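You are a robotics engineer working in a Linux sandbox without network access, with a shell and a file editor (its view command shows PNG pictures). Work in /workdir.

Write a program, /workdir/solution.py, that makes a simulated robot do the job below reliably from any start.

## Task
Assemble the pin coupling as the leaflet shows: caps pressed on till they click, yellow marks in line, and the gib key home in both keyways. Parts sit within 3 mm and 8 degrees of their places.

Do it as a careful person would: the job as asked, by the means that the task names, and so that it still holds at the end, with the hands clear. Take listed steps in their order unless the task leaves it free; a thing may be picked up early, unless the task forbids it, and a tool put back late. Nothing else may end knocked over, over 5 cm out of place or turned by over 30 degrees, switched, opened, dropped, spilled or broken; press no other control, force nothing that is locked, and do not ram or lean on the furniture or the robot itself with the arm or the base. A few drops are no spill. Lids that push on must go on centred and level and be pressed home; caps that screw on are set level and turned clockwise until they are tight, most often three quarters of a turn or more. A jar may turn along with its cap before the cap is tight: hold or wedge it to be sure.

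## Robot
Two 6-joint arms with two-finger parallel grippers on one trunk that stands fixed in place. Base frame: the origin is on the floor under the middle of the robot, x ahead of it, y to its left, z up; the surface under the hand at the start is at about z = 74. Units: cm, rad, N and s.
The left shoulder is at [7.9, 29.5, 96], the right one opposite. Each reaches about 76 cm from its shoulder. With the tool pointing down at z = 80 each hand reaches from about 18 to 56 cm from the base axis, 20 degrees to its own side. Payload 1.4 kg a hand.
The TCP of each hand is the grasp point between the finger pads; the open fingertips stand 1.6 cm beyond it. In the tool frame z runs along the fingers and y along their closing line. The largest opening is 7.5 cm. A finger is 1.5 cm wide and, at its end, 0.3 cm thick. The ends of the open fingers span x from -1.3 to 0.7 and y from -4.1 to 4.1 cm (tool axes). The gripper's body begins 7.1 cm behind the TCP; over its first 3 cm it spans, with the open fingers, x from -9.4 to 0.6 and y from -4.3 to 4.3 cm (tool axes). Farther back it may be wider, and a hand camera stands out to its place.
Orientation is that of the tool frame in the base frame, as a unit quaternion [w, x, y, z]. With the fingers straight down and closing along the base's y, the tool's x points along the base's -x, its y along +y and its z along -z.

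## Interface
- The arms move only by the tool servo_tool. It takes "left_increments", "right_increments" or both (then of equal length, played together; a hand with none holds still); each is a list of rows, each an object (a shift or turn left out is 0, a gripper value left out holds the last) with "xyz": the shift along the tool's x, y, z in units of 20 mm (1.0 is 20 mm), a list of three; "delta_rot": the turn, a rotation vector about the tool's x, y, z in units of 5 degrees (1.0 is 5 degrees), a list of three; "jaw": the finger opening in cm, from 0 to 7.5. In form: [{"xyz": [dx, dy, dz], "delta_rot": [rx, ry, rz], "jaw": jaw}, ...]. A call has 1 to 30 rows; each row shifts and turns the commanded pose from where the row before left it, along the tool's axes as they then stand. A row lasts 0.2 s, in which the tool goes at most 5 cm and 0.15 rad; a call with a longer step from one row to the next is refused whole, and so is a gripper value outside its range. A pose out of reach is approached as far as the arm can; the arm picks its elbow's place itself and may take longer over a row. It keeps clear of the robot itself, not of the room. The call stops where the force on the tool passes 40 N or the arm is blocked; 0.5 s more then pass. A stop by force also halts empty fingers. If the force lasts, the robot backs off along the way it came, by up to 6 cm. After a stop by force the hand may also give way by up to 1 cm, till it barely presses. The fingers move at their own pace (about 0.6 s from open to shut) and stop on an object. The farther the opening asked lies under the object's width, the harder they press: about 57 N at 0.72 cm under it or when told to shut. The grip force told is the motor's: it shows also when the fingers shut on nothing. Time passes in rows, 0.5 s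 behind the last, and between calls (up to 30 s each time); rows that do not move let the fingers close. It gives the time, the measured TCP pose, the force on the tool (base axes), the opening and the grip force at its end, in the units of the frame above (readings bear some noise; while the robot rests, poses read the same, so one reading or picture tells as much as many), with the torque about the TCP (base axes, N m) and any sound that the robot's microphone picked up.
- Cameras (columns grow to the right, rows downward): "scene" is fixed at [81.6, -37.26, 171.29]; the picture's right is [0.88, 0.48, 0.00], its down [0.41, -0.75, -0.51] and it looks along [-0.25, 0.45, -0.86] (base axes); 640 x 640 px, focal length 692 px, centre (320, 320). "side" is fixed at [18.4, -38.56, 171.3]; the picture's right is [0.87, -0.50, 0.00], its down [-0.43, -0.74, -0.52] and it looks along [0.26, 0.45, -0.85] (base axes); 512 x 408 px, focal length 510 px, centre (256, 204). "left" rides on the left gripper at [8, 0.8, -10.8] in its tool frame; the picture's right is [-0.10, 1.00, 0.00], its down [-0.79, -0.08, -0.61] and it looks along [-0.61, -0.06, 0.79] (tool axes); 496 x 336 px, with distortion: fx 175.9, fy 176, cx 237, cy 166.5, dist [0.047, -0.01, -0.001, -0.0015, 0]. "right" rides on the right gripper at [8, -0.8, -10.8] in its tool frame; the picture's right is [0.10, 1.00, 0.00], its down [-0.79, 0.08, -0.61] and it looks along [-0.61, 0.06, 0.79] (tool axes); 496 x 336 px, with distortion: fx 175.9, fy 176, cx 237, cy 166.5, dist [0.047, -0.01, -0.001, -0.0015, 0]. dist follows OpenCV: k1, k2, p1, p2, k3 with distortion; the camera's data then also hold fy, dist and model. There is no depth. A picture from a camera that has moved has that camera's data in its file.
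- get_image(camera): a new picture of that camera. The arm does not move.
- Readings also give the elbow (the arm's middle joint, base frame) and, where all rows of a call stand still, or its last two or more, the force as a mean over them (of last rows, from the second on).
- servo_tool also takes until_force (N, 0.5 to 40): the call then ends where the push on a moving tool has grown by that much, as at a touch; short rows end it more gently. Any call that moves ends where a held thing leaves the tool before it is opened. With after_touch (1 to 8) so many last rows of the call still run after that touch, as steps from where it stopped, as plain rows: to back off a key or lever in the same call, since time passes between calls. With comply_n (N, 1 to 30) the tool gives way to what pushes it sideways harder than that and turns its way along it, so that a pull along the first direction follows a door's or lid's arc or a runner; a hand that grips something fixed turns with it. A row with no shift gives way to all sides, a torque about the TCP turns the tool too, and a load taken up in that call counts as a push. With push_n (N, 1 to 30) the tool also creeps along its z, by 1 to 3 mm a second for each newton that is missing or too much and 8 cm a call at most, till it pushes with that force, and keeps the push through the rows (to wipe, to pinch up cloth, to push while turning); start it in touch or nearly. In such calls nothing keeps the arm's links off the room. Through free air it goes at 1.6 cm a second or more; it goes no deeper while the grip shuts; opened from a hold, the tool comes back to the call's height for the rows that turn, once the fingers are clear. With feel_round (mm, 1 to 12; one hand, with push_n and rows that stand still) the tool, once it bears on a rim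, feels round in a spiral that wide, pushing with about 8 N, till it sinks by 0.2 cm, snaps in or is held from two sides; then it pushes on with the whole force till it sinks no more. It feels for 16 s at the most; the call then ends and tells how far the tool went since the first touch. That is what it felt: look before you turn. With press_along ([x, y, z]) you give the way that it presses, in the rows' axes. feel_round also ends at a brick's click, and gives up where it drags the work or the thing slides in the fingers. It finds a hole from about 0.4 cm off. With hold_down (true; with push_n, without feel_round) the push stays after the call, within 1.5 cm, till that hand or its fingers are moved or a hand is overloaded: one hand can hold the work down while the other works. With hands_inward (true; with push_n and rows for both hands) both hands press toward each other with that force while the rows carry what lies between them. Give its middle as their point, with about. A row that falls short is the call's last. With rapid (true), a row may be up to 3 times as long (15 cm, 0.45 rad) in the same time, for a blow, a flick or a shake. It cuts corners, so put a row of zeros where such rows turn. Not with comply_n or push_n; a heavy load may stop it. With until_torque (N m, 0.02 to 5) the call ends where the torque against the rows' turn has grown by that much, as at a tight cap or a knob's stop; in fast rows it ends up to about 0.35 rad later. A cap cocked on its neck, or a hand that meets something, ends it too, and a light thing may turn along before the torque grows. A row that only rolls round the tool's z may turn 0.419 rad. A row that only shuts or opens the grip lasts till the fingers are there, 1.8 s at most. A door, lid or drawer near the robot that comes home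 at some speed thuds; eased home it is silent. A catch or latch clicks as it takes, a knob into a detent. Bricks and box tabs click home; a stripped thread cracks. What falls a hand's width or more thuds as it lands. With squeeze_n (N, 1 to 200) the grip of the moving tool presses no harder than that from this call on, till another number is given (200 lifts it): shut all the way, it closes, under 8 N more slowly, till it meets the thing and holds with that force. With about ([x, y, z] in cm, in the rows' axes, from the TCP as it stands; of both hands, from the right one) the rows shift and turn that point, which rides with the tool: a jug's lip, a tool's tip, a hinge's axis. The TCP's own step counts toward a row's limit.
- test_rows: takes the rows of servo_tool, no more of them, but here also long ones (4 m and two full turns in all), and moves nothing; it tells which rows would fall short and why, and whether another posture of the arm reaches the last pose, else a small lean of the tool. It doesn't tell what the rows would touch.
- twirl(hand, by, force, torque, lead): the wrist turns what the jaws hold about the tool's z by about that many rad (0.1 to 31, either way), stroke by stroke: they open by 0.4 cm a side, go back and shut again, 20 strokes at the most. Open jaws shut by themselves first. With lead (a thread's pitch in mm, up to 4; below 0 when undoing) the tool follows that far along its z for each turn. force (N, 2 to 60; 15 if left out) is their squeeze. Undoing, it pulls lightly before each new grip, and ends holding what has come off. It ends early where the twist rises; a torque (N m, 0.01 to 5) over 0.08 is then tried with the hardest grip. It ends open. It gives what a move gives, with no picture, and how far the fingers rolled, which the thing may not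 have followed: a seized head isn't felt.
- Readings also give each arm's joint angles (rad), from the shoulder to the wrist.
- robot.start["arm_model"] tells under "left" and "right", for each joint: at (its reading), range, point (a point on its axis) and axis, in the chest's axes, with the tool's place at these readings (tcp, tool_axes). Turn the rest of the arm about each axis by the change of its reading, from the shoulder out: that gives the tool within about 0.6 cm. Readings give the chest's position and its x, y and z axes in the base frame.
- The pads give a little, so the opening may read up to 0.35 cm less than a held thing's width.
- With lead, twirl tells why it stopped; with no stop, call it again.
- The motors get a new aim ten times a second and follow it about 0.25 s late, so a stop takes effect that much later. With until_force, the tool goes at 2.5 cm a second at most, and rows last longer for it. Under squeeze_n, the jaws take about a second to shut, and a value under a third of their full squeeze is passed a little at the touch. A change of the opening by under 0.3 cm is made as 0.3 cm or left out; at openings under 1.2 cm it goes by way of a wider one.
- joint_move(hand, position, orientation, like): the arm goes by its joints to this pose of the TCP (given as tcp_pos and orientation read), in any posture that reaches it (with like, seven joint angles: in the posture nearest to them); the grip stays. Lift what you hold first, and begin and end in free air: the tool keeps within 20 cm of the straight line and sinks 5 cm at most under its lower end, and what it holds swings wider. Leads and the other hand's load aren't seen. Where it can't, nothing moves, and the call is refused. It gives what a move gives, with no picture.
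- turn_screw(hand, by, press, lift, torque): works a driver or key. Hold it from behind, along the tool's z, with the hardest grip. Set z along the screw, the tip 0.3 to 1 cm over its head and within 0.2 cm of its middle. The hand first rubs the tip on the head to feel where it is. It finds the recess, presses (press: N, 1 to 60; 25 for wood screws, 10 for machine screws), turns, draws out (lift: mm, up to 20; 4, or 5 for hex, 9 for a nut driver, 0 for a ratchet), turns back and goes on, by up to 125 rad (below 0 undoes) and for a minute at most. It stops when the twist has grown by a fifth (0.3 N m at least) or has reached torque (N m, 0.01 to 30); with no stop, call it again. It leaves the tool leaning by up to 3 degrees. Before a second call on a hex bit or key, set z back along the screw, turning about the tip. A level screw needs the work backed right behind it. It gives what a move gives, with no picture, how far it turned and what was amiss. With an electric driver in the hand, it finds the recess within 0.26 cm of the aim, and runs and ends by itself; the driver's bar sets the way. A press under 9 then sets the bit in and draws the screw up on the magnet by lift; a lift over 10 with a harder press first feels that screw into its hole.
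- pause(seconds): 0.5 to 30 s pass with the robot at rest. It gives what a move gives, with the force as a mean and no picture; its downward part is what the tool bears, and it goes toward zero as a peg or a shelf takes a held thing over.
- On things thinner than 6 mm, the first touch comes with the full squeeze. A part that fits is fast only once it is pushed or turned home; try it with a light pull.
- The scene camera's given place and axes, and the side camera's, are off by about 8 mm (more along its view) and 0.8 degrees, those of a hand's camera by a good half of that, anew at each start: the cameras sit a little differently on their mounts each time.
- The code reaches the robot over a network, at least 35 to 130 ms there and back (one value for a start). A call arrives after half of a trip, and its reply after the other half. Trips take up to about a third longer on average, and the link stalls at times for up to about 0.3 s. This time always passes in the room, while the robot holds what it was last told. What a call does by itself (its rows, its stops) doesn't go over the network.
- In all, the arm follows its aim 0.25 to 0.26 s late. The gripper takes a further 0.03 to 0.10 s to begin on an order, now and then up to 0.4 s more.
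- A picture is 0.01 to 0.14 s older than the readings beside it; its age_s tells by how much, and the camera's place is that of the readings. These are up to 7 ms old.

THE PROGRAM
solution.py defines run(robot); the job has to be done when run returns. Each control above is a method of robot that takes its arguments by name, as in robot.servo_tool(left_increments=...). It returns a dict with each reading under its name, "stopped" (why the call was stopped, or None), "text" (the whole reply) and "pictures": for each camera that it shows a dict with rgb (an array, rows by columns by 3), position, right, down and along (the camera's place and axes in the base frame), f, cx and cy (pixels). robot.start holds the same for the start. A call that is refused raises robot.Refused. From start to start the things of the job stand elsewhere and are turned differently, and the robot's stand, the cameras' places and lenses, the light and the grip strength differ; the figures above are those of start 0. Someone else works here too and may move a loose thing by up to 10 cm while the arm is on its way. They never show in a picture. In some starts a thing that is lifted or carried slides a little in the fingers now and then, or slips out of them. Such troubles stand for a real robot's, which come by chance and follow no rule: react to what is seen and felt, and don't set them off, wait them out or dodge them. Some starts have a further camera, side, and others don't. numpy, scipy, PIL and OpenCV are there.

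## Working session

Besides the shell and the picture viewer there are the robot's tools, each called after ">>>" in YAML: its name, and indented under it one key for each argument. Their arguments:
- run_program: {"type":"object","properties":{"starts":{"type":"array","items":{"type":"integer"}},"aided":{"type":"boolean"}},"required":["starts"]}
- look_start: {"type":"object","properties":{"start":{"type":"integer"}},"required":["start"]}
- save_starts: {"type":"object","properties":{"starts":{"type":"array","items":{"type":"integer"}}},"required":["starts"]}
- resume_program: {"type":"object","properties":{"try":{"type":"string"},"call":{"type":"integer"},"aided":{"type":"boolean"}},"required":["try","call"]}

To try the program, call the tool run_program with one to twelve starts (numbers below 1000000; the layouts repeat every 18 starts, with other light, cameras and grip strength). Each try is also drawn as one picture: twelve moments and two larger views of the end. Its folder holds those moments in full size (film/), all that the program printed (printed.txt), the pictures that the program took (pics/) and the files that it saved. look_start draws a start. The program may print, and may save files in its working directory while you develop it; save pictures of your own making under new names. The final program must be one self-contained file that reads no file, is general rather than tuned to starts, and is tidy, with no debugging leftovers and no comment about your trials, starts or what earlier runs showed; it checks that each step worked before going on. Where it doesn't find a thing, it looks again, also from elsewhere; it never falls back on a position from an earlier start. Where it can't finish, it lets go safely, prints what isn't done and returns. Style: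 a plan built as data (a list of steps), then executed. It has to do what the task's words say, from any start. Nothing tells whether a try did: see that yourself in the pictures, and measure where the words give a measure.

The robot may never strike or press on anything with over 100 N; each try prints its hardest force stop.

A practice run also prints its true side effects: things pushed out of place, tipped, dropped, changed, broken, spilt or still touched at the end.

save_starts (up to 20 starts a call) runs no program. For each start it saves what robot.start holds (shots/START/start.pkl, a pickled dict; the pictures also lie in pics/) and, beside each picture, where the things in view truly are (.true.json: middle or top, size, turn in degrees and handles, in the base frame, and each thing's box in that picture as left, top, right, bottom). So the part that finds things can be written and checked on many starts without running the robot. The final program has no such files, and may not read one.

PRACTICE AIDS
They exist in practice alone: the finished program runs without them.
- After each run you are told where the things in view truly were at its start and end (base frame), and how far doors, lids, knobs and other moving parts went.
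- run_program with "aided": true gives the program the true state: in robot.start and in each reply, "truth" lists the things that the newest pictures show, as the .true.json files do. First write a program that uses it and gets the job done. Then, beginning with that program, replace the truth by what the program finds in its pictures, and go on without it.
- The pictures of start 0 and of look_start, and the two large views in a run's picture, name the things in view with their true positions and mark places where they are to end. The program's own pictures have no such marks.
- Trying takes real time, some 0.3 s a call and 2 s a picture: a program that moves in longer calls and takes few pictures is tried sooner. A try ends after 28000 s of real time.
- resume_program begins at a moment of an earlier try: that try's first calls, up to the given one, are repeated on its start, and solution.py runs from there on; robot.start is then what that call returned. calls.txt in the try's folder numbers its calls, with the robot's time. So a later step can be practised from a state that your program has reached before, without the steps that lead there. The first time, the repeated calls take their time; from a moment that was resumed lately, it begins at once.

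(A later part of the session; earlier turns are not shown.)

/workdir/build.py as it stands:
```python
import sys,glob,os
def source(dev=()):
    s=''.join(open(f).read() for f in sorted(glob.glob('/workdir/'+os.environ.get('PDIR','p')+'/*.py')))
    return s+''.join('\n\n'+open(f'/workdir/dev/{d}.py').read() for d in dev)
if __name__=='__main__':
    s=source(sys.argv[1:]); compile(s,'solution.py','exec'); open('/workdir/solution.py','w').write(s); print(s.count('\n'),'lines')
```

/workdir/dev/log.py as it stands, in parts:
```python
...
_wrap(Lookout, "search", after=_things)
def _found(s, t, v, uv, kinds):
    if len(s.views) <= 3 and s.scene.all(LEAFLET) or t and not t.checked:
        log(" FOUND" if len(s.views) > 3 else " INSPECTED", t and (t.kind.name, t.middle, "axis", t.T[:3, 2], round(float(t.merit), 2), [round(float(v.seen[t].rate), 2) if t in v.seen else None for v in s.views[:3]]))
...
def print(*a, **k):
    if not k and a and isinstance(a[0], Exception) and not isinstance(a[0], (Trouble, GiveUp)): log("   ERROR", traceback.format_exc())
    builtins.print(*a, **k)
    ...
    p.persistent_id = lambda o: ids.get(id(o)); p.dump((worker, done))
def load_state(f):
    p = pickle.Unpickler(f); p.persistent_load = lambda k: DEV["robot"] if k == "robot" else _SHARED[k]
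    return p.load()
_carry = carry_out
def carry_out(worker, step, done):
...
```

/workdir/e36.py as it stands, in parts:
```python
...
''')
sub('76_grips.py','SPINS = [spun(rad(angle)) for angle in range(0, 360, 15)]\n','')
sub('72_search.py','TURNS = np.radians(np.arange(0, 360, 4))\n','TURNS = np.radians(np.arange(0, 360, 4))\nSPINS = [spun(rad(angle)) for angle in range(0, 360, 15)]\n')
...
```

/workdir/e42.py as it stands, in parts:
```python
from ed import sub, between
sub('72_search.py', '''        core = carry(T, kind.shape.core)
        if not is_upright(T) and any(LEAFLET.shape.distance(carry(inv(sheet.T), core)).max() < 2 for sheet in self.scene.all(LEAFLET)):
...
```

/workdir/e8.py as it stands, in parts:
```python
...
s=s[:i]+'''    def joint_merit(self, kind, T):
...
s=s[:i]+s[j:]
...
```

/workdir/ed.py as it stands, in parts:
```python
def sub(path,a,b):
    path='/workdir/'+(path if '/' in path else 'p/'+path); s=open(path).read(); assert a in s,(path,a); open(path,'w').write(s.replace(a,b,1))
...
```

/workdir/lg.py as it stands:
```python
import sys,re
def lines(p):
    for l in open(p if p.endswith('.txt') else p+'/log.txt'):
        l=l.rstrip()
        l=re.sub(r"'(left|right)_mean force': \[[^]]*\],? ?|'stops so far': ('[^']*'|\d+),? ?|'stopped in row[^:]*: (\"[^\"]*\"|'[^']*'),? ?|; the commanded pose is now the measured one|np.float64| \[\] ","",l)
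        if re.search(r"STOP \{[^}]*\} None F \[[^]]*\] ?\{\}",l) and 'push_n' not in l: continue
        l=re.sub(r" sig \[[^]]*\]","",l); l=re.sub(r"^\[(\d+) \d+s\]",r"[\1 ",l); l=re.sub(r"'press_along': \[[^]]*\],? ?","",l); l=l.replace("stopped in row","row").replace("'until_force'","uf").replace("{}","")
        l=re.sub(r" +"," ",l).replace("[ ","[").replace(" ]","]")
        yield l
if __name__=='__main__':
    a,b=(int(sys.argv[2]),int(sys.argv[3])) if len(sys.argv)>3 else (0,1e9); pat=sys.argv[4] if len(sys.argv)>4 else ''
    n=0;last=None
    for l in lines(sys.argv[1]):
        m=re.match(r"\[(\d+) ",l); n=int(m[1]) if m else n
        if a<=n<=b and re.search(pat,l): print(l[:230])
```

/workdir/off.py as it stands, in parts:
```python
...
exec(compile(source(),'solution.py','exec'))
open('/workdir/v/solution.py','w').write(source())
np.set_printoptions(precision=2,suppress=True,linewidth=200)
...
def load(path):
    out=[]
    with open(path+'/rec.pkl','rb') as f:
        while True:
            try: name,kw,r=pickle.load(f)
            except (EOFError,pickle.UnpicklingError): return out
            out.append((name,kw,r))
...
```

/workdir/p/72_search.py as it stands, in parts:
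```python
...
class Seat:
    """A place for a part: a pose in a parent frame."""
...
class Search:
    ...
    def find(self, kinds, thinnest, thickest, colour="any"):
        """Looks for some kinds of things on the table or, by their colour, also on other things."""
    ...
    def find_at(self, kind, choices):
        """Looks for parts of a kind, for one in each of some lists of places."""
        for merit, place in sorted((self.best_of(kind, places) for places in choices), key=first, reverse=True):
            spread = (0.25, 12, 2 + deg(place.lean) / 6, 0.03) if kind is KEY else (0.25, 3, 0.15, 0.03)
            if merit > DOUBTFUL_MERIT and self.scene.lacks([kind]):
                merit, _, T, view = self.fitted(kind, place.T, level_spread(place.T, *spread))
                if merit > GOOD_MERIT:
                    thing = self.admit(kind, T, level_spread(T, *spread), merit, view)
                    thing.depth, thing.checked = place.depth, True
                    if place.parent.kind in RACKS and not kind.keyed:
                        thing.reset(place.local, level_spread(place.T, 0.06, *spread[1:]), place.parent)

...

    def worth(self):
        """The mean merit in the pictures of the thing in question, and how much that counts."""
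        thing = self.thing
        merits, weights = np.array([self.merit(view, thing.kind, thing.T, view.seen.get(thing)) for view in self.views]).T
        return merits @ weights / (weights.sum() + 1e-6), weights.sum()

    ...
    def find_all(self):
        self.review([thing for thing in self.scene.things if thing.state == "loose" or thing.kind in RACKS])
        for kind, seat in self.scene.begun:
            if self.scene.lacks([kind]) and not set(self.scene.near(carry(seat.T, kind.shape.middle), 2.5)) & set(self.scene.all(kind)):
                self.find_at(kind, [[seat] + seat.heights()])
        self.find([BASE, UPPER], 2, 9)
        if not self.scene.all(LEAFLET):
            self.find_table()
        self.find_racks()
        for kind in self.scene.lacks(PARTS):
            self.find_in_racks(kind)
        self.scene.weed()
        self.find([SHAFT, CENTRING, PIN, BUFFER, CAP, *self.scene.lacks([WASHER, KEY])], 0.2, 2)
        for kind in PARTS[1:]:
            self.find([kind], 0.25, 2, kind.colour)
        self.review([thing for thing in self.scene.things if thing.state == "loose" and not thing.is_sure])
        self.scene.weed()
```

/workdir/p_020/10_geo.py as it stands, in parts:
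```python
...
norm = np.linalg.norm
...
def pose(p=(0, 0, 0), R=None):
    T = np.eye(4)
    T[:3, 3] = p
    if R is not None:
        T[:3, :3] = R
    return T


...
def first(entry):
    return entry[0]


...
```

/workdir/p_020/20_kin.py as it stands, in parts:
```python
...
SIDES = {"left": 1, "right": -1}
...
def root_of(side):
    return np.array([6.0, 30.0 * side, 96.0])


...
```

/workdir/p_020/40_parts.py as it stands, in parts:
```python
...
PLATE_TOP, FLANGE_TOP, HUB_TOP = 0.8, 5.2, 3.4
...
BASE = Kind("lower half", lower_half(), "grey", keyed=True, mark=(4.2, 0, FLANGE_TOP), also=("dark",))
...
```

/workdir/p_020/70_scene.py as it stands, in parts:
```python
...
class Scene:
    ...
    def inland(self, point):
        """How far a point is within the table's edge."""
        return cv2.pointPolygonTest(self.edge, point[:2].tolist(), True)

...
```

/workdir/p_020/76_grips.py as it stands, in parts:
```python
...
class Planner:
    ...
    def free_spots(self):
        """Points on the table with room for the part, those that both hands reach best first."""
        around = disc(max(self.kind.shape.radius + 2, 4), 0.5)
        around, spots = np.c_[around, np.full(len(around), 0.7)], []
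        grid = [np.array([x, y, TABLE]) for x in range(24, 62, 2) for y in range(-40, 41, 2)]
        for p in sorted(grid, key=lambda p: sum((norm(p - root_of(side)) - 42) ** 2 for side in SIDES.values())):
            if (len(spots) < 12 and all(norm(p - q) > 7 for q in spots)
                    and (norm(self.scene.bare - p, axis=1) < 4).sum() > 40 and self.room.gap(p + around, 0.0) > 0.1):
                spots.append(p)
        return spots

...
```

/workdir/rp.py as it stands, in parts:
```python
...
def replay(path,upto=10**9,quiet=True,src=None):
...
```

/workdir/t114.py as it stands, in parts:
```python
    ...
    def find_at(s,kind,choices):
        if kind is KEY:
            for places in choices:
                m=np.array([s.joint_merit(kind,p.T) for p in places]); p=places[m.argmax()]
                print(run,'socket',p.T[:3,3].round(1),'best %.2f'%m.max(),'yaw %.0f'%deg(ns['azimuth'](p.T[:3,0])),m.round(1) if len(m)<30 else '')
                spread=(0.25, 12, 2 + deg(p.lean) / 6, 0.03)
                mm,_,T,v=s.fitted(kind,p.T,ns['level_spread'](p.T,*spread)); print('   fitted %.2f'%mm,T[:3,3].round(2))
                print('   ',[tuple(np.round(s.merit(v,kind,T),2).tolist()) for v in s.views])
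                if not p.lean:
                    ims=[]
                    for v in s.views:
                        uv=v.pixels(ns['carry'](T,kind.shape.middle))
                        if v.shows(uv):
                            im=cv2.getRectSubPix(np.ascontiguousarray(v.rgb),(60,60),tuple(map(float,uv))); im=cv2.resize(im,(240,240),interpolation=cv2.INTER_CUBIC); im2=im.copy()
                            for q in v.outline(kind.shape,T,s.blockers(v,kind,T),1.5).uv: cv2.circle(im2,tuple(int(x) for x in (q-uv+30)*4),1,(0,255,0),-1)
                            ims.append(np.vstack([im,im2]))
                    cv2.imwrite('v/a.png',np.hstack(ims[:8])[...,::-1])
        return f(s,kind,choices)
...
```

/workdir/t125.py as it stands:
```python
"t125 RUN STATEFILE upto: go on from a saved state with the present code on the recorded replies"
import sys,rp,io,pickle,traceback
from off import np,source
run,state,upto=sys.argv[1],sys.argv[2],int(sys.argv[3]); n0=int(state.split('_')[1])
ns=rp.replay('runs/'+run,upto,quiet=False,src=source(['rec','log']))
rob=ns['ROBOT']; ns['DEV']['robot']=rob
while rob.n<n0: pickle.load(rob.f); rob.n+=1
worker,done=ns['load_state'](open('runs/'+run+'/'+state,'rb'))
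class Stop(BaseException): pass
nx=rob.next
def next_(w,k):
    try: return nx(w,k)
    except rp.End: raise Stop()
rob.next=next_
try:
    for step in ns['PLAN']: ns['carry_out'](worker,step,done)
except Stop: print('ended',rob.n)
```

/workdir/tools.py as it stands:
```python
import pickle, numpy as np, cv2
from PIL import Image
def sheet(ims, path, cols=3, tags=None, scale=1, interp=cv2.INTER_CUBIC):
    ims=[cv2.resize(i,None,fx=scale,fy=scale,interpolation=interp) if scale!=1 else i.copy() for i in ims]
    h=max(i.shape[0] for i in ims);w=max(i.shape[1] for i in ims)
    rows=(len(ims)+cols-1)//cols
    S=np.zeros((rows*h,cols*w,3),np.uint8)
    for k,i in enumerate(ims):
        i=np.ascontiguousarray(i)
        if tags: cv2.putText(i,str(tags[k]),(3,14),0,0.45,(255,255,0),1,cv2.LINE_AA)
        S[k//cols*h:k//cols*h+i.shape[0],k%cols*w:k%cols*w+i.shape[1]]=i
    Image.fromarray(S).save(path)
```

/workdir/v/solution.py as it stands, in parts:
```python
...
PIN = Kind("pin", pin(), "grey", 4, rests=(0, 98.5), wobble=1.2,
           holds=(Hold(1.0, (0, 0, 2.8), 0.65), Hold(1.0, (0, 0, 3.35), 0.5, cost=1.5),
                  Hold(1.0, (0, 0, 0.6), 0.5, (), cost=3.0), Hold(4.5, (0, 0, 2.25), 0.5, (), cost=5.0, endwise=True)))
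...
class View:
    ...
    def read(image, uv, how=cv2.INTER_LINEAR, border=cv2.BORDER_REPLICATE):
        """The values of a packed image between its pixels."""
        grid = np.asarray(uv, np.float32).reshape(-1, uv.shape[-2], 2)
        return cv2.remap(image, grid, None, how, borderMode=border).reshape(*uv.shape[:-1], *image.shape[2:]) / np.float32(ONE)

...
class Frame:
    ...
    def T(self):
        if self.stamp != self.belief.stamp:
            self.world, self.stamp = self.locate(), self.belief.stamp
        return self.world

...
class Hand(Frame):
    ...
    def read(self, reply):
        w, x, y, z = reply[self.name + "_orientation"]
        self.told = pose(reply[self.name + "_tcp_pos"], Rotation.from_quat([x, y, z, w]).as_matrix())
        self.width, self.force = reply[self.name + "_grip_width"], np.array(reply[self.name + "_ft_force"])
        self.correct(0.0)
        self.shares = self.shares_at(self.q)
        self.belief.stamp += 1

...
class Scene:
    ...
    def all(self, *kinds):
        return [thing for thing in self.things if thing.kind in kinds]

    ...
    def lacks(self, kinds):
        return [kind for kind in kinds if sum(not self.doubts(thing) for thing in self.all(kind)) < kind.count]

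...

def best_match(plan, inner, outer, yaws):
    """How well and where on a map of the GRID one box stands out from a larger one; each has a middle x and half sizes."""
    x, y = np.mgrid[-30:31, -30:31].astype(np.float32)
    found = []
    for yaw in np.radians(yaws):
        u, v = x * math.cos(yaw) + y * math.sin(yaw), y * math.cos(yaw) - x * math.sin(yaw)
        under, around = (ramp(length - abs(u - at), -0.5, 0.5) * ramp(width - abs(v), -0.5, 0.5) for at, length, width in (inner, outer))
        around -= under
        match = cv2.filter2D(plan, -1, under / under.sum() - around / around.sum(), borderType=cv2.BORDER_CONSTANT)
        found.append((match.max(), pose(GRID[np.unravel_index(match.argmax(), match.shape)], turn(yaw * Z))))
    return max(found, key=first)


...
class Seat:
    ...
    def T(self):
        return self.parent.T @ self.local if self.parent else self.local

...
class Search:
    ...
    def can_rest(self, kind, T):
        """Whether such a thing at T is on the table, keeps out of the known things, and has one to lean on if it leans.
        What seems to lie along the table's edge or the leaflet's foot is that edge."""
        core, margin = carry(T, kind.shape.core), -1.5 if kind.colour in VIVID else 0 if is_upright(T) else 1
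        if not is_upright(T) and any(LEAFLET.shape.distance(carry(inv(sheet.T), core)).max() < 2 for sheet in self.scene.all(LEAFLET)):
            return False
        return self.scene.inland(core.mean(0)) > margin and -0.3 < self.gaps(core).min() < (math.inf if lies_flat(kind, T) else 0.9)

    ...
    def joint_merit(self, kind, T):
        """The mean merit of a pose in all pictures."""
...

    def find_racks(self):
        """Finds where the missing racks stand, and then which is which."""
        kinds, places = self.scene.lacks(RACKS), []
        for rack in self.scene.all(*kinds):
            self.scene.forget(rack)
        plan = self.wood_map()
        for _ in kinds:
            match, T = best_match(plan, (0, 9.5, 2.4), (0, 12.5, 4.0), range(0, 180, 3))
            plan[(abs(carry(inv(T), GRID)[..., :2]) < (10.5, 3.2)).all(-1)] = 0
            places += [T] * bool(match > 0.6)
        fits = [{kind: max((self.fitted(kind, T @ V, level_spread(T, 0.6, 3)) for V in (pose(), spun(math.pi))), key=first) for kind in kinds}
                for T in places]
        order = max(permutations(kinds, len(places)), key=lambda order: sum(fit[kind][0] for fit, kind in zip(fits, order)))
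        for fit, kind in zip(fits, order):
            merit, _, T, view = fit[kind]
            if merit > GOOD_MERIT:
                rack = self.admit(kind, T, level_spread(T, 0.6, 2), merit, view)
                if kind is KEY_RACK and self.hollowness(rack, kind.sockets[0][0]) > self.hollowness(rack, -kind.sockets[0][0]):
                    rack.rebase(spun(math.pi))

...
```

```bash
cd /workdir && sed -i 's/^def _found(s, t, v, uv, kinds):/def _found(s, t, v, uv, kinds, *a):/' dev/log.py && cat > t128.py <<'EOF'
"t128 RUN STATE upto [old]: go on from a state; report rack searches"
import sys,rp,io,pickle,traceback,time
from off import np,source
import cv2
run,state,upto=sys.argv[1],sys.argv[2],int(sys.argv[3]); n0=int(state.split('_')[1])
ns=rp.replay('runs/'+run,upto,quiet=False,src=source(['rec','log']) if len(sys.argv)<5 else open('runs/'+run+'/solution.py').read())
rob=ns['ROBOT']; ns['DEV']['robot']=rob
while rob.n<n0: pickle.load(rob.f); rob.n+=1
worker,done=ns['load_state'](open('runs/'+run+'/'+state,'rb'))
S=ns['Search']; fr=S.find_racks; ft=S.fitted; bm=ns['best_match']
def find_racks(s):
    print(rob.n,'find_racks',[k.name for k in s.scene.lacks(ns['RACKS'])])
    def fitted(se,kind,T,*a):
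        r=ft(se,kind,T,*a); print('   fitted',kind.name,T[:3,3],np.round(r[:2],2),r[2][:3,3].round(1)); return r
    def best_match(plan,*a):
        r=bm(plan,*a); print('   match',round(float(r[0]),2),r[1][:3,3],round(np.degrees(ns['azimuth'](r[1][:3,0])))); cv2.imwrite('v/a.png',cv2.resize(np.uint8(np.clip(plan*127+128,0,255)),None,fx=5,fy=5,interpolation=0)); return r
    S.fitted=fitted; ns['best_match']=best_match
    fr(s); S.fitted=ft; ns['best_match']=bm
S.find_racks=find_racks
class Stop(BaseException): pass
nx=rob.next
def next_(w,k):
    try: return nx(w,k)
    except rp.End: raise Stop()
rob.next=next_
try:
    for step in ns['PLAN']: ns['carry_out'](worker,step,done)
except Stop: print('ended',rob.n)
except ns['GiveUp'] as e: print('gave up',e)
EOF
timeout 550 python3 -W ignore t128.py 020_start148 state_233_pin4.pkl 264 2>&1 | tail -30 | cut -c1-700
```

```text
[233 0s] STEP pin 4
262 find_racks []
[262 407s] SEARCHED [('lower ', [51, -11], 1.7), ('upper ', [47, -39], 1.7), ('leafle', [73, -16], 1.7), ('washer', [48, 15], 2.0), ('key ra', [57, 20], 1.9), ('washer', [49, 17], 1.6), ('washer', [49, 22], 1.6), ('washer', [48, 13], 1.5), ('washer', [47, 8], 1.5), ('gib ke', [58, 13], 1.2), ('cap', [51, -28], 1.9), ('cap', [41, -29], 1.9), ('cap', [64, -26], 1.8), ('shaft', [65, 2], 1.6), ('cap', [67, -15], 1.8), ('buffer', [62, -13], 1.8), ('buffer', [64, -36], 1.8), ('buffer', [39, -53], 1.9), ('buffer', [38, -46], 1.9), ('pin ra', [38, 14], 1.9)]
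ended 265
```

```bash
cd /workdir && cat > t129.py <<'EOF'
"t129 RUN STATE|- upto: at each find_all, rate standing pins on the plate"
import sys,rp,io,pickle,traceback,time
from off import np,source
run,state,upto=sys.argv[1],sys.argv[2],int(sys.argv[3])
ns=rp.replay('runs/'+run,upto,quiet=True,src=source(['rec','log']) if len(sys.argv)<5 else open('runs/'+run+'/solution.py').read()) if state!='-' else None
def hook(ns):
    S=ns['Search']; fa=S.find_all
    def find_all(s):
        fa(s)
        base=s.scene.all(ns['BASE'])[0]; PIN=ns['PIN']; t=time.time()
        g=np.arange(-5.75,6,0.5)
        seats=[ns['Seat'](base,ns['pose']((x,y,0.8))) for x in g for y in g if np.hypot(x,y)>5.3]
        seats=[x for x in seats if s.can_rest(PIN,x.T)]
        m=np.array([s.joint_merit(PIN,x.T) for x in seats]); o=np.argsort(-m)[:5]
        print(ns['ROBOT'].n,len(seats),len(s.views),round(time.time()-t,1),[(round(float(m[i]),2),seats[i].T[:2,3].round(1).tolist(),round(float(s.fitted(PIN,seats[i].T,ns['level_spread'](seats[i].T,0.25,3,0.15,0.03))[0]),2)) for i in o],file=sys.stderr)
    S.find_all=find_all
class Stop(BaseException): pass
n0=int(state.split('_')[1])
rob=ns['ROBOT']; ns['DEV']['robot']=rob
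while rob.n<n0: pickle.load(rob.f); rob.n+=1
worker,done=ns['load_state'](open('runs/'+run+'/'+state,'rb'))
hook(ns)
nx=rob.next
def next_(w,k):
    try: return nx(w,k)
    except rp.End: raise Stop()
rob.next=next_
try:
    for step in ns['PLAN']: ns['carry_out'](worker,step,done)
except Stop: print('ended',rob.n)
except ns['GiveUp'] as e: print('gave up',e)
EOF
timeout 550 python3 -W ignore t129.py 020_start148 state_233_pin4.pkl 320 2>&1 >/dev/null | tail -30 | cut -c1-700; cat t114.py | head -40
```

```text
262 228 14 6.7 [(1.38, [45.2, -13.0], 1.39), (1.31, [45.2, -12.5], 1.38), (1.19, [45.7, -12.5], 1.41), (1.18, [45.7, -13.0], 1.39), (0.88, [45.2, -13.5], 1.41)]
290 228 14 7.0 [(1.42, [45.2, -13.0], 1.47), (1.42, [45.2, -12.5], 1.47), (1.25, [45.7, -13.0], 1.49), (1.17, [45.7, -12.5], 1.47), (0.97, [45.2, -13.5], 1.45)]
318 226 14 8.0 [(0.42, [45.7, -5.5], 0.5), (0.37, [45.2, -13.5], 1.09), (0.37, [45.7, -6.0], 0.59), (0.35, [53.8, -16.5], 0.38), (0.34, [45.2, -5.5], 0.47)]
"replay the first survey; report the search for the key in its rack"
import sys,rp,io,time,pickle
from off import np,deg,source,draw,cv2
for run in sys.argv[1:]:
    ns=rp.replay('runs/'+run,10**9,src=source(['rec']))
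    rob=ns['ROBOT']; w=ns['Worker'](rob); S=ns['Search']; KEY=ns['KEY']
    f=S.find_at
    def find_at(s,kind,choices):
        if kind is KEY:
            for places in choices:
                m=np.array([s.joint_merit(kind,p.T) for p in places]); p=places[m.argmax()]
                print(run,'socket',p.T[:3,3].round(1),'best %.2f'%m.max(),'yaw %.0f'%deg(ns['azimuth'](p.T[:3,0])),m.round(1) if len(m)<30 else '')
                spread=(0.25, 12, 2 + deg(p.lean) / 6, 0.03)
                mm,_,T,v=s.fitted(kind,p.T,ns['level_spread'](p.T,*spread)); print('   fitted %.2f'%mm,T[:3,3].round(2))
                print('   ',[tuple(np.round(s.merit(v,kind,T),2).tolist()) for v in s.views])
                if not p.lean:
                    ims=[]
                    for v in s.views:
                        uv=v.pixels(ns['carry'](T,kind.shape.middle))
                        if v.shows(uv):
                            im=cv2.getRectSubPix(np.ascontiguousarray(v.rgb),(60,60),tuple(map(float,uv))); im=cv2.resize(im,(240,240),interpolation=cv2.INTER_CUBIC); im2=im.copy()
                            for q in v.outline(kind.shape,T,s.blockers(v,kind,T),1.5).uv: cv2.circle(im2,tuple(int(x) for x in (q-uv+30)*4),1,(0,255,0),-1)
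                            ims.append(np.vstack([im,im2]))
                    cv2.imwrite('v/a.png',np.hstack(ims[:8])[...,::-1])
        return f(s,kind,choices)
    S.find_at=find_at
    try: ns['find_base'](w)
    except rp.End: print(run,'ended at',rob.n); continue
    print([(t.T[:3,3].round(1),round(float(t.merit),2)) for t in w.scene.all(KEY)])
```

```bash
cd /workdir && cat > e43.py <<'EOF'
from ed import sub, between
sub('72_search.py', '''    def worth(self):
''', '''    def find_on_plate(self, kind):
        """Tries each place on the lower half's plate for a standing part, whose colour doesn't show against it."""
        for base in self.scene.all(BASE) if self.scene.lacks([kind]) else ():
            seats = [Seat(base, pose((x, y, PLATE_TOP))) for x, y in product(np.arange(-5.75, 6, 0.5), repeat=2)]
            self.find_at(kind, [[seat for seat in seats if self.can_rest(kind, seat.T)]])

    def worth(self):
''')
sub('72_search.py', '''            self.find([kind], 0.25, 2, kind.colour)
''', '''            self.find([kind], 0.25, 2, kind.colour)
        self.find_on_plate(PIN)
''')
sub('72_search.py', "thing.depth, thing.checked = place.depth, True", "thing.depth, thing.checked = place.depth, bool(place.rims)")
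sub('76_grips.py', '''        """Points on the table with room for the part, those that both hands reach best first."""
''', '''        """Points on the table with room for the part; first those that both hands reach best, well within its edge."""
        def drawback(p):
            return sum((norm(p - root_of(side)) - 42) ** 2 for side in SIDES.values()) + 3 * max(10 - self.scene.inland(p), 0) ** 2

''')
sub('76_grips.py', "for p in sorted(grid, key=lambda p: sum((norm(p - root_of(side)) - 42) ** 2 for side in SIDES.values())):", "for p in sorted(grid, key=drawback):")
EOF
python3 e43.py && timeout 550 python3 -W ignore t125.py 020_start148 state_233_pin4.pkl 270 2>&1 | tail -8 | cut -c1-900; for r in runs/017_* runs/019_* runs/020_*; do grep -H -E 'TROUBLE|ERROR' $r/log.txt | sed 's/runs.//; s/.log.txt//' ; done | cut -c1-110
```

```text
[233 0s] STEP pin 4
[262 407s] SEARCHED [('lower ', [51, -11], 1.7), ('upper ', [47, -39], 1.7), ('leafle', [73, -16], 1.7), ('washer', [48, 15], 2.0), ('key ra', [57, 20], 1.9), ('washer', [49, 17], 1.6), ('washer', [49, 22], 1.6), ('washer', [48, 13], 1.5), ('washer', [47, 8], 1.5), ('gib ke', [58, 13], 1.2), ('cap', [51, -28], 1.9), ('cap', [41, -29], 1.9), ('cap', [64, -26], 1.8), ('shaft', [65, 2], 1.6), ('cap', [67, -15], 1.8), ('buffer', [62, -13], 1.8), ('buffer', [64, -36], 1.8), ('buffer', [39, -53], 1.9), ('buffer', [38, -46], 1.9), ('pin ra', [38, 14], 1.9), ('pin', [45, -13], 1.4)]
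DIVERGED at 264 get_image {'camera': 'left'} servo_tool
ended 264
017_start127:[494 577s]    TROUBLE the buffer isn't where it was
017_start129:[31 69s]    TROUBLE the centring piece isn't where it was
017_start129:[285 416s]    TROUBLE the washer isn't where it was
017_start129:[304 467s]    TROUBLE the washer isn't where it was
017_start129:[742 845s]    TROUBLE the shaft isn't where it was
017_start129:[792 933s]    TROUBLE the shaft isn't where it was
017_start129:[824 976s]    TROUBLE the fingers missed the shaft
017_start129:[863 1039s]    TROUBLE the shaft isn't where it was
017_start129:[913 1134s]    TROUBLE the shaft isn't where it was
017_start130:[668 705s]    TROUBLE the cap hasn't stayed in its place
017_start133:[160 190s]    TROUBLE no way for the right hand
017_start133:[238 268s]    TROUBLE the washer isn't where it was
017_start133:[484 514s]    TROUBLE the buffer isn't where it was
017_start134:[454 491s]    TROUBLE the buffer left the fingers
017_start135:[30 71s]    TROUBLE the centring piece isn't where it was
017_start135:[712 803s]    TROUBLE the cap hasn't stayed in its place
017_start135:[964 1139s]    TROUBLE the fingers missed the gib key
019_start136:[529 559s]    TROUBLE the buffer isn't where it was
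019_start136:[787 822s]    TROUBLE the cap doesn't go in
019_start136:[874 902s]    TROUBLE the shaft isn't where it was
019_start137:[39 70s]    TROUBLE the centring piece left the fingers
019_start137:[90 163s]    TROUBLE the centring piece left the fingers
019_start137:[184 294s]    TROUBLE the pin left the fingers
019_start137:[275 430s]    TROUBLE the pin isn't where it was
019_start137:[923 1141s]    TROUBLE the shaft isn't where it was
019_start137:[944 1178s]    TROUBLE the shaft isn't where it was
019_start137:[1152 1453s]    TROUBLE the gib key doesn't go in
019_start137:[1257 1593s]    TROUBLE the gib key doesn't go in
019_start138:[423 516s]    TROUBLE the washer doesn't go in
019_start138:[812 886s]    TROUBLE the cap doesn't go in
019_start138:[890 989s]    TROUBLE the cap doesn't go in
019_start138:[965 1121s]    TROUBLE the cap doesn't go in
019_start138:[1050 1248s]    TROUBLE the cap doesn't go in
019_start138:[1126 1378s]    TROUBLE the cap doesn't go in
019_start138:[1202 1512s]    TROUBLE the cap doesn't go in
019_start138:[1282 1612s]    TROUBLE the cap doesn't go in
019_start138:[1360 1745s]    TROUBLE the cap doesn't go in
019_start138:[1439 1874s]    TROUBLE the cap doesn't go in
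019_start138:[1516 1994s]    TROUBLE the cap doesn't go in
019_start138:[1583 2122s]    TROUBLE the cap doesn't go in
019_start138:[1677 2280s]    TROUBLE the cap doesn't go in
019_start138:[1759 2419s]    TROUBLE the cap doesn't go in
019_start138:[1797 2459s]    TROUBLE the left hand can't reach that far
019_start138:[1832 2496s]    TROUBLE the left hand can't reach that far
019_start138:[1912 2625s]    TROUBLE the cap doesn't go in
019_start141:[578 582s]    TROUBLE the fingers missed the cap
019_start141:[600 609s]    TROUBLE the fingers missed the cap
019_start141:[878 905s]    TROUBLE the gib key doesn't go in
019_start142:[471 534s]    TROUBLE the cap left the fingers
019_start142:[628 706s]    TROUBLE the upper half left the fingers
019_start143:[118 144s]    TROUBLE the fingers missed the pin
019_start143:[432 455s]    TROUBLE the buffer isn't where it was
019_start143:[692 718s]    TROUBLE the cap doesn't go in
019_start145:[31 70s]    TROUBLE the centring piece isn't where it was
019_start147:[711 685s]    TROUBLE the left hand can't reach that far
020_start148:[165 241s]    TROUBLE the pin left the fingers
020_start149:[358 417s]    TROUBLE the fingers missed the buffer
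020_start149:[418 486s]    TROUBLE the fingers missed the buffer
020_start149:[483 567s]    TROUBLE the fingers missed the buffer
020_start149:[497 608s]    TROUBLE no way for the left hand
020_start149:[591 714s]    TROUBLE the cap isn't where it was
020_start150:[726 700s]    TROUBLE the shaft isn't where it was
020_start150:[745 739s]    TROUBLE the shaft isn't where it was
020_start151:[144 192s]    TROUBLE no way for the right hand
020_start151:[806 833s]    TROUBLE the gib key doesn't go in
020_start152:[58 89s]    TROUBLE the pin isn't where it was
020_start152:[108 180s]    TROUBLE the pin isn't where it was
020_start152:[177 282s]    TROUBLE the fingers missed the pin
020_start152:[362 512s]    TROUBLE no way for the right hand
020_start154:[71 134s]    TROUBLE the centring piece left the fingers
020_start156:[713 785s]    TROUBLE the upper half left the fingers
020_start157:[301 314s]    TROUBLE the buffer isn't where it was
```

```bash
cd /workdir && python3 -W ignore lg.py runs/020_start149 335 600 | grep -v ' obs off' | cut -c1-250 | head -90
```

```text
[341 judge 1.81 [1.85, 1.7] at [0.17 0.18 -0.24] lean 1
[341 STEP buffer 2
[341 PICK buffer [21.88 -3.63 74.03] right tilt 15 head 90 open 3.6 cost 0.2
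[343 STOP None F [0.3 -1.3 -1.7]{'right hand out of reach, approached as far as the arm can': "row 14 (row 14: the arm would meet the robot's body; short by 0.8 cm and 0.0 rad)"}
[345 confirm [21.77 -3.5 74.04] rate/sur (0.86, 0.1)
[346 STOP None F [0.7 -0.8 -1.1]{'right hand out of reach, approached as far as the arm can': "row 1 (row 1: the arm would meet the robot's body; short by 0.8 cm and 0.0 rad)"}
[347 confirm [21.75 -3.49 74.04] rate/sur (0.85, 0.7)
[348 STOP {uf: 14.0} None F [0.5 -1.4 -0.1]{'right hand out of reach, approached as far as the arm can': "row 5 (row 5: the arm would meet the robot's body; short by 0.4 cm and 0.0 rad)"}
[350 STOP {uf: 14.0} None F [-0.7 0. -0.4]{'right hand out of reach, approached as far as the arm can': "row 1 (row 1: the arm would meet the robot's body; short by 0.8 cm and 0.0 rad)"}
[352 STOP {uf: 14.0} None F [-1.7 0.5 -1.1]{'right hand out of reach, approached as far as the arm can': "row 1 (row 1: the arm would meet the robot's body; short by 0.6 cm and 0.0 rad)"}
[354 STOP {uf: 14.0} None F [-0.6 0.6 -0.1]{'right hand out of reach, approached as far as the arm can': "row 1 (row 1: the arm would meet the robot's body; short by 0.6 cm and 0.0 rad)"}
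[356 STOP {uf: 14.0} None F [-0.4 -0.3 -1.3]{'right hand out of reach, approached as far as the arm can': "row 1 (row 1: the arm would meet the robot's body; short by 0.6 cm and 0.0 rad)"}
[358 TROUBLE the fingers missed the buffer
[364 forget buffer [21.72 -3.48 74.04]
[364 INSPECTED ('buffer', array([21.93, -3.64, 74.83]), 'axis', array([0., -0., 1.]), 1.9, [0.87, 0.85, 0.94])
[364 PICK buffer [43.93 -32.44 73.98] right tilt 15 head -0 open 3.6 cost 0.4
[366 confirm [43.93 -32.44 73.97] rate/sur (0.92, 0.1)
[368 confirm [43.95 -32.45 73.97] rate/sur (0.86, 0.1)
[373 picked w 1.75 grip err mm/deg [0.1 -0. 0.34 -0. 0.23 -0.27]
[375 PUT buffer [43.75 -8.68 80.07] (2.3,) pin
[377 watch from [-16.09 28.31 11.46] right tilt 14 head -15
[389 STOP {uf: 8.0} row 8 (right hand): force F [-1.8 -0.3 -0.8]
[391 insert -> True {'feel': False}
[392 STOP {'push_n': 20, } None F [-2.7 -1.4 19.3]
[396 STOP {'push_n': 25, } None F [-3.3 -1.7 23.]
[403 judge 1.81 [1.85, 1.63] at [0.17 0. -0.11] lean 0
[403 STEP buffer 3
[403 PICK buffer [21.93 -3.65 74.03] right tilt 15 head 90 open 3.6 cost 0.2
[405 confirm [21.79 -3.5 74.03] rate/sur (0.88, 0.1)
[407 confirm [21.77 -3.49 74.03] rate/sur (0.86, 2.3)
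[408 STOP {uf: 14.0} None F [-1. 0.5 0.5]{'right hand out of reach, approached as far as the arm can': "row 2 (row 2: the arm would meet the robot's body; short by 0.4 cm and 0.0 rad)"}
[410 STOP {uf: 14.0} None F [-0.8 -0.1 -1.]{'right hand out of reach, approached as far as the arm can': "row 1 (row 1: the arm would meet the robot's body; short by 0.7 cm and 0.0 rad)"}
[412 STOP {uf: 14.0} None F [0.1 -1.1 -0.8]{'right hand out of reach, approached as far as the arm can': "row 1 (row 1: the arm would meet the robot's body; short by 0.8 cm and 0.0 rad)"}
[414 STOP {uf: 14.0} None F [0. -0.6 -0.3]{'right hand out of reach, approached as far as the arm can': "row 1 (row 1: the arm would meet the robot's body; short by 0.7 cm and 0.0 rad)"}
[416 STOP {uf: 14.0} None F [0.1 -1.8 0.]{'right hand out of reach, approached as far as the arm can': "row 1 (row 1: the arm would meet the robot's body; short by 0.7 cm and 0.017 rad)"}
[418 TROUBLE the fingers missed the buffer
[420 STOP row 3 (right hand): the arm was blocked (arm near the robot's body) F [-1.5 0.2 -0.9]
[426 forget buffer [21.74 -3.48 74.04]
[426 INSPECTED ('buffer', array([21.94, -3.65, 74.83]), 'axis', array([0., -0., 1.]), 1.92, [0.87, 0.88, 0.94])
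[426 PICK buffer [21.76 -41.93 74.01] right tilt 15 head -90 open 3.6 cost 0.5
[429 confirm [21.67 -42.46 74.01] rate/sur (0.89, 1.0)
[430 STOP None F [-0.3 0.4 -0.9]{'right hand out of reach, approached as far as the arm can': "row 1 (row 1: the arm would meet the robot's body; short by 0.5 cm and 0.0 rad)"}
[431 confirm [21.66 -42.42 74.01] rate/sur (0.89, 0.4)
[436 picked w 1.77 grip err mm/deg [0.23 0. 0.11 -0. -0.67 0.23]
[438 PUT buffer [38.97 -3.85 80.07] (2.3,) pin
[440 watch from [-16.1 28.41 11.41] right tilt 13 head -15
[452 STOP {uf: 8.0} row 8 (right hand): force F [1. 2.8 -0.6]
[454 insert -> True {'feel': False}
[455 STOP {'push_n': 20, } None F [2.7 2.9 20.4]
[459 STOP {'push_n': 25, } None F [0. 0. 23.7]
[466 judge 1.72 [1.78, 1.45] at [0.04 -0.04 -0.1] lean 1
[466 STEP buffer 4
[466 PICK buffer [21.92 -3.64 74.03] right tilt 15 head 90 open 3.6 cost 0.2
[467 STOP None F [1.6 2.6 2.2]{'right hand out of reach, approached as far as the arm can': "row 25 (row 25: the arm would meet the robot's body; short by 0.7 cm and 0.0 rad)"}
[470 confirm [21.77 -3.49 74.03] rate/sur (0.85, 0.1)
[471 STOP None F [0.8 2.1 0.7]{'right hand out of reach, approached as far as the arm can': "row 1 (row 1: the arm would meet the robot's body; short by 0.7 cm and 0.0 rad)"}
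[472 confirm [21.75 -3.48 74.03] rate/sur (0.86, 0.7)
[473 STOP {uf: 14.0} None F [1. 1.1 0.]{'right hand out of reach, approached as far as the arm can': "row 1 (row 1: the arm would meet the robot's body; short by 0.3 cm and 0.0 rad)"}
[475 STOP {uf: 14.0} None F [0.3 -0.1 0.8]{'right hand out of reach, approached as far as the arm can': "row 1 (row 1: the arm would meet the robot's body; short by 0.8 cm and 0.0 rad)"}
[477 STOP {uf: 14.0} None F [-0.3 0.1 1.6]{'right hand out of reach, approached as far as the arm can': "row 1 (row 1: the arm would meet the robot's body; short by 1.0 cm and 0.0 rad)"}
[479 STOP {uf: 14.0} None F [-0.2 1.1 0.2]{'right hand out of reach, approached as far as the arm can': "row 1 (row 1: the arm would meet the robot's body; short by 0.9 cm and 0.0 rad)"}
[481 STOP {uf: 14.0} None F [1.8 0.9 0.9]{'right hand out of reach, approached as far as the arm can': "row 1 (row 1: the arm would meet the robot's body; short by 0.9 cm and 0.0 rad)"}
[483 TROUBLE the fingers missed the buffer
[489 forget buffer [21.7 -3.48 74.04]
[489 INSPECTED ('buffer', array([21.92, -3.62, 74.83]), 'axis', array([0., -0., 1.]), 1.91, [0.88, 0.88, 0.94])
[489 PICK buffer [21.92 -3.62 74.03] left tilt 25 head -90 open 3.6 cost 0.3
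[491 STOP None F [2.9 -3.3 2.]{'left hand out of reach, approached as far as the arm can': "row 22 (row 22: the arm would meet the robot's body; short by 1.0 cm and 0.0 rad)"}
[492 STOP row 1 (left hand): the arm was blocked (arm near the robot's body) F [2.3 -3.2 1.7]{'left hand out of reach, approached as far as the arm can': "row 1 (row 1: the arm would meet the robot's body; short by 0.6 cm and 0.0 
[493 STOP None F [2.7 -3. 2.6]{'left hand out of reach, approached as far as the arm can': "row 1 (row 1: the arm would meet the robot's body; short by 0.7 cm and 0.017 rad)"}
[494 STOP row 1 (left hand): the arm was blocked (arm near the robot's body) F [1.2 2.4 0.]
[497 STOP None F [3.5 -3.9 2.8]{'left hand out of reach, approached as far as the arm can': "row 17 (row 17: the arm would meet the robot's body; short by 2.1 cm and 0.0 rad)"}
[497 TROUBLE no way for the left hand
[521 SEARCHED [('lower ', [41, -6], 1.7), ('upper ', [33, -22], 1.7), ('leafle', [61, -14], 1.7), ('washer', [38, 21], 2.0), ('pin ra', [28, 21], 1.9), ('key ra', [46, 21], 1.9), ('gib ke', [46, 14], 1.6), ('shaft', [50, -1], 1.6)
[521 PICK buffer [21.92 -3.61 74.04] right tilt -5 head 45 open 3.6 cost 0.7
[523 confirm [21.9 -3.5 74.04] rate/sur (0.85, 0.1)
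[525 confirm [21.9 -3.49 74.04] rate/sur (0.84, 0.5)
[530 picked w 1.75 grip err mm/deg [-0.25 0. 0.34 -0. -0.26 0.2]
[532 PUT buffer [38.96 -8.64 80.1] (2.3,) pin
[534 watch from [-8.66 31.58 10.79] right tilt -7 head 75
[543 STOP {uf: 8.0} row 13 (right hand): force F [-2.4 -1.1 0.2]
[545 insert -> True {'feel': False}
[546 STOP {'push_n': 20, } None F [0.8 4.1 20.6]
[550 STOP {'push_n': 25, } None F [0.3 5.3 22.7]
[557 judge 1.87 [1.94, 1.66] at [-0.02 -0.02 0.02] lean 1
[557 STEP cap 1
[557 PICK cap [43.29 -16.63 73.97] right tilt 15 head 15 open 3.0 cost 1.0
[559 confirm [43.31 -16.64 73.96] rate/sur (0.94, 0.1)
[561 confirm [43.32 -16.64 73.96] rate/sur (0.91, 0.6)
[566 picked w 1.52 grip err mm/deg [0.29 -0. 0.51 0. -0.55 -0.39]
[568 PUT cap [43.81 -3.81 81.77] (0.6,) pin
```

```bash
cd /workdir && cat p/74_room.py p/20_kin.py; grep -c "robot's body" runs/01[79]_*/log.txt runs/020_*/log.txt | grep -v ':0'
```

```text
# ---------------------------------------------------------------- room to move in

STAND = Shape(block((-20, 16.5), (-44, 44), (0, 86)), block((-20, 11), (-36, 36), (0, 130)))
ARM_GAP = 5.0       # between the balls of the two arms
TRAVEL_GAP = 1.5    # round a travelling hand
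SAFE_HEIGHT = TABLE + 8.5     # over all loose things, wherever they may be
CARES = (1.0, 0.5, 0.1)       # shares of the usual room round the hand and its joints, to be tried in turn


class Room:
    """What the hands have to keep clear of, as it stands now."""

    def __init__(self, scene, but=None, care=1.0):
        placed = [(STAND, pose())] + [(thing.kind.shape, thing.T) for thing in scene.things
                                      if thing is not but and thing.state != "held"]
        self.shapes = [(shape, inv(T)) for shape, T in placed]
        self.middles = np.array([carry(T, shape.middle) for shape, T in placed])
        self.radii = np.array([shape.radius for shape, _ in placed])
        self.right_end, self.left_end = scene.ends
        self.need = care * hand_skin()[:, 4]

    def gap(self, points, need):
        """The least room to spare, up to 3 cm, round points that each need some."""
        _, y, z = points.T
        gap = min(3.0, (np.minimum(z - TABLE, np.minimum(self.left_end - y, y - self.right_end)) - need).min())
        near = cdist(self.middles, points) < self.radii[:, None] + need + gap
        for i in np.flatnonzero(near.any(1)):
            shape, back = self.shapes[i]
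            gap = min(gap, (shape.distance(carry(back, points[near[i]])) - (need + 0 * y)[near[i]]).min())
        return gap

    def hand_gap(self, T, width):
        return self.gap(carry(T, hand_points(width)), self.need)


def hand_points(width):
    return hand_skin()[:, :3] + np.outer(hand_skin()[:, 3] * width / 2, Y)


def balls_gap(ours, theirs):
    return min((cdist(a[:, :3], b[:, :3]) - a[:, 3:] - b[:, 3]).min() for a, b in zip(ours, theirs))


def balls_at(hand, *poses):
    return np.concatenate([hand.balls(angles_of(hand.side, T)) for T in poses], axis=1)


def straight(side, start, end, step):
    """The joint angles along a straight move."""
    shift, spin = end[:3, 3] - start[:3, 3], turn_of(start[:3, :3].T @ end[:3, :3])
    n = max(1, math.ceil(norm(shift) / step), math.ceil(norm(spin) / 0.1))
    return [angles_of(side, pose(start[:3, 3] + s * shift, start[:3, :3] @ turn(s * spin))) for s in np.arange(1, n + 1) / n]


def raised(hand, T, height):
    """A pose lifted to at least that height, and drawn toward the shoulder as far as it then has to be."""
    inward = unit((root_of(hand.side) - T[:3, 3]) * (1, 1, 0))
    for back in (0, 1, 2, 4, 7, 11, -3, -6) if height > T[2, 3] else ():
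        lifted = shifted(T, (height - T[2, 3]) * Z + back * inward)
        if hand.leeway_at(angles_of(hand.side, lifted)) > 0.02:
            return lifted
    return raised(hand, T, height - 2) if height > T[2, 3] else T


def paced(side, corners):
    """A way through joint angles, its corners rounded and cut into rows that start and end gently."""
    corners = [q for a, b in zip(corners, corners[1:]) for q in np.linspace(a, b, 4)[:-1]] + [corners[-1]]
    for _ in range(2):
        corners = [corners[0]] + [a + s * (b - a) for a, b in zip(corners, corners[1:]) for s in (0.25, 0.75)] + [corners[-1]]
    poses = [chain(side, q)[0] for q in corners]
    steps = [twist_of(inv(a) @ b) for a, b in zip(poses, poses[1:])]
    gone = np.cumsum([0] + [max(norm(d[:3]) / 3.6, norm(d[3:]) / 0.12) + 1e-6 for d in steps])
    pace = np.cumsum([0.5] + [1] * max(0, math.ceil(gone[-1] - 1.4)) + [0.6, 0.3])
    return list(np.array([np.interp(pace * gone[-1] / pace[-1], gone, q) for q in np.transpose(corners)]).T)


def parks_of(side):
    """Poses in which a hand waits, ever farther out of the other's way."""
    return [pose(root_of(side) + reach * spun(rad(swing * side))[:3, 0] + 3 * Z, attitude(rad(swing * side), rad(tilt)))
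            for reach, swing, tilt in ((27, 6, 10), (21, 15, 0), (22, 35, 0), (22, 60, 0))]


def detours(hand, goal):
    """Ever longer lists of joint angles by which a hand may go to a pose."""
    held = carry(hand.held.local, hand.held.kind.shape.corners) if hand.held else np.zeros((0, 3))
    below = [(np.vstack([held, PAD_END * Z]) @ -T[2, :3]).max() for T in (hand.T, goal)]
    far, top = norm((goal - hand.T)[:2, 3]) > 5, max(hand.T[2, 3], goal[2, 3])

    def ends(height):
        return [angles_of(hand.side, raised(hand, T, max(height, far * (SAFE_HEIGHT + hang)))) for T, hang in zip((hand.T, goal), below)]

    for height in (0, top + 2, top + 5, top + 9, top + 14):
        yield ends(height)
    first, last = ends(top + 5)
    for park in parks_of(hand.side)[:2]:
        yield [first, angles_of(hand.side, park), last]
    for aside in np.random.default_rng(0).normal(0, (0.5, 0.4, 0.4, 0.4, 0.1, 0.4), (16, 6)):
        if hand.leeway_at((first + last) / 2 + aside) > 0.05:
            yield [first, (first + last) / 2 + aside, last]


def find_way(room, hand, other, goal, width, care=1.0):
    """Rows of joint angles that take a hand to a pose clear of everything, or None."""
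    balls, start, end = other.balls(), hand.true_q, angles_of(hand.side, goal)

    def room_at(q):
        T = chain(hand.side, q)[0]
        gap = room.hand_gap(T, width)
        if hand.held:
            gap = min(gap, room.gap(carry(T @ hand.held.local, hand.held.kind.shape.skin), 0.0))
        return gap, T[:3, 3]

    ends, apart = [room_at(start), room_at(end)], min(ARM_GAP, balls_gap(hand.balls(), balls)) - 1.5 + care

    def is_clear(q):
        if balls_gap(hand.balls(q), balls) < apart:
            return False
        gap, p = room_at(q)
        return gap > min([care * TRAVEL_GAP] + [there - 0.3 + care * (0.2 + 0.15 * norm(p - end)) for there, end in ends])

    for vias in detours(hand, goal) if is_clear(end) else ():
        way = paced(hand.side, [start, *vias, end])
        if all(is_clear(q) for a, b in zip([start] + way, way) for q in ((a + b) / 2, b)):
            return way
    return None


# ---------------------------------------------------------------- the arms' geometry

SIDES = {"left": 1, "right": -1}
LINKS = (((6, 0, 96), Z, 0), ((2, 0, 0), Y, 0), ((0, 0, 26.4), Y, -math.pi / 2),
         ((24.5, 0, 6), Y, -math.pi / 2), ((0, 0, -7.4), X, 0), ((0, 0, 0), Z, 0))
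UPPER_ARM, FOREARM, FOREARM_BEND = 26.4, math.hypot(24.5, 6), math.atan2(6, 24.5)
WRIST_TO_TCP = np.array([4.4, 0, 16.63])
WRIST_MOTOR = 7.0     # how far it stands out along the fifth joint's axis
LOW = np.array([-2.58, -1.53, -3.0, -1.53, -1.53, -2.05])
HIGH = np.array([2.58, 2.05, 3.05, 1.53, 1.53, 2.05])
DOWN = np.diag([-1.0, 1.0, -1.0])


def root_of(side):
    return np.array([6.0, 30.0 * side, 96.0])


def chain(side, q):
    """The tool's pose at the joint angles q, and each joint's place and axis."""
    p, R, places, axes = 30.0 * side * Y, np.eye(3), [], []
    for (link, axis, zero), angle in zip(LINKS, q):
        p = p + R @ link
        R = R @ turn(axis * (angle + zero))
        places.append(p)
        axes.append(R @ axis)
    return pose(p + R @ DOWN @ WRIST_TO_TCP, R @ DOWN), np.array(places), np.array(axes)


def bend_for(u, v):
    """The elbow's bend that takes the wrist that far out and up from the shoulder; below 0 beyond the arm's length."""
    c = (u * u + v * v - UPPER_ARM ** 2 - FOREARM ** 2) / (2 * UPPER_ARM * FOREARM)
    return math.acos(max(c, -1)) if c <= 1 else -math.acosh(c)


def angles_of(side, T):
    """The joint angles for a tool pose."""
    wrist = T[:3, 3] - T[:3, :3] @ WRIST_TO_TCP - root_of(side)
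    swing = azimuth(wrist)
    M = turn(-swing * Z) @ T[:3, :3] @ DOWN
    pitch = math.atan2(M[0, 2], M[2, 2])
    u, v = math.hypot(*wrist[:2]) - 2 + 7.4 * math.sin(pitch), wrist[2] + 7.4 * math.cos(pitch)
    bend = bend_for(u, v)
    shoulder = math.atan2(u, v) - math.atan2(FOREARM * math.sin(bend), UPPER_ARM + FOREARM * math.cos(bend))
    elbow = bend + FOREARM_BEND
    return np.array([swing, shoulder, elbow, pitch - shoulder - elbow + math.pi,
                     -math.asin(np.clip(M[1, 2], -1, 1)), math.atan2(M[1, 0], M[1, 1])])


def attitude(heading, tilt):
    """The fingers point down and, by tilt, toward the heading; they close on a level line across it."""
    return turn(heading * Z) @ turn(-tilt * Y) @ DOWN


def tilt_of(T):
    return math.atan2(-T[2, 0], -T[2, 2])


def overhang(T):
    """The angle between the plumb line and the line from the wrist's fourth joint to the tool."""
    return angle_between(T[:3, :3] @ (WRIST_TO_TCP + 7.4 * Z), -Z)


def sag_rates(places, axes, tool, load):
    """The torque of the arm's weight and its load on joints 2 to 5, each as a share of its usual size."""
    masses = np.array([1.2, 1.0, 0.45, 0.4, 0.7, load])
    centres = np.array([places[1:3].mean(0), places[2:4].mean(0), places[3:5].mean(0),
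                        places[4], carry(tool, (-4.4, 0, -9.6)), tool[:3, 3]])
    torques = [0.098 * masses[j - 1:] @ np.cross(centres[j - 1:] - places[j], -Z) @ axes[j] for j in range(1, 5)]
    return np.array(torques) / (8, 5, 1, 1)


def mount_of(side):
    """The hand camera's nominal pose in the tool frame."""
    along = unit(np.array([-0.609, -0.060 * side, 0.791]))
    right = unit(np.cross(along, Z))
    return pose((8, 0.8 * side, -10.8), np.c_[right, np.cross(along, right), along])
runs/017_start131/log.txt:5
runs/020_start149/log.txt:26
```

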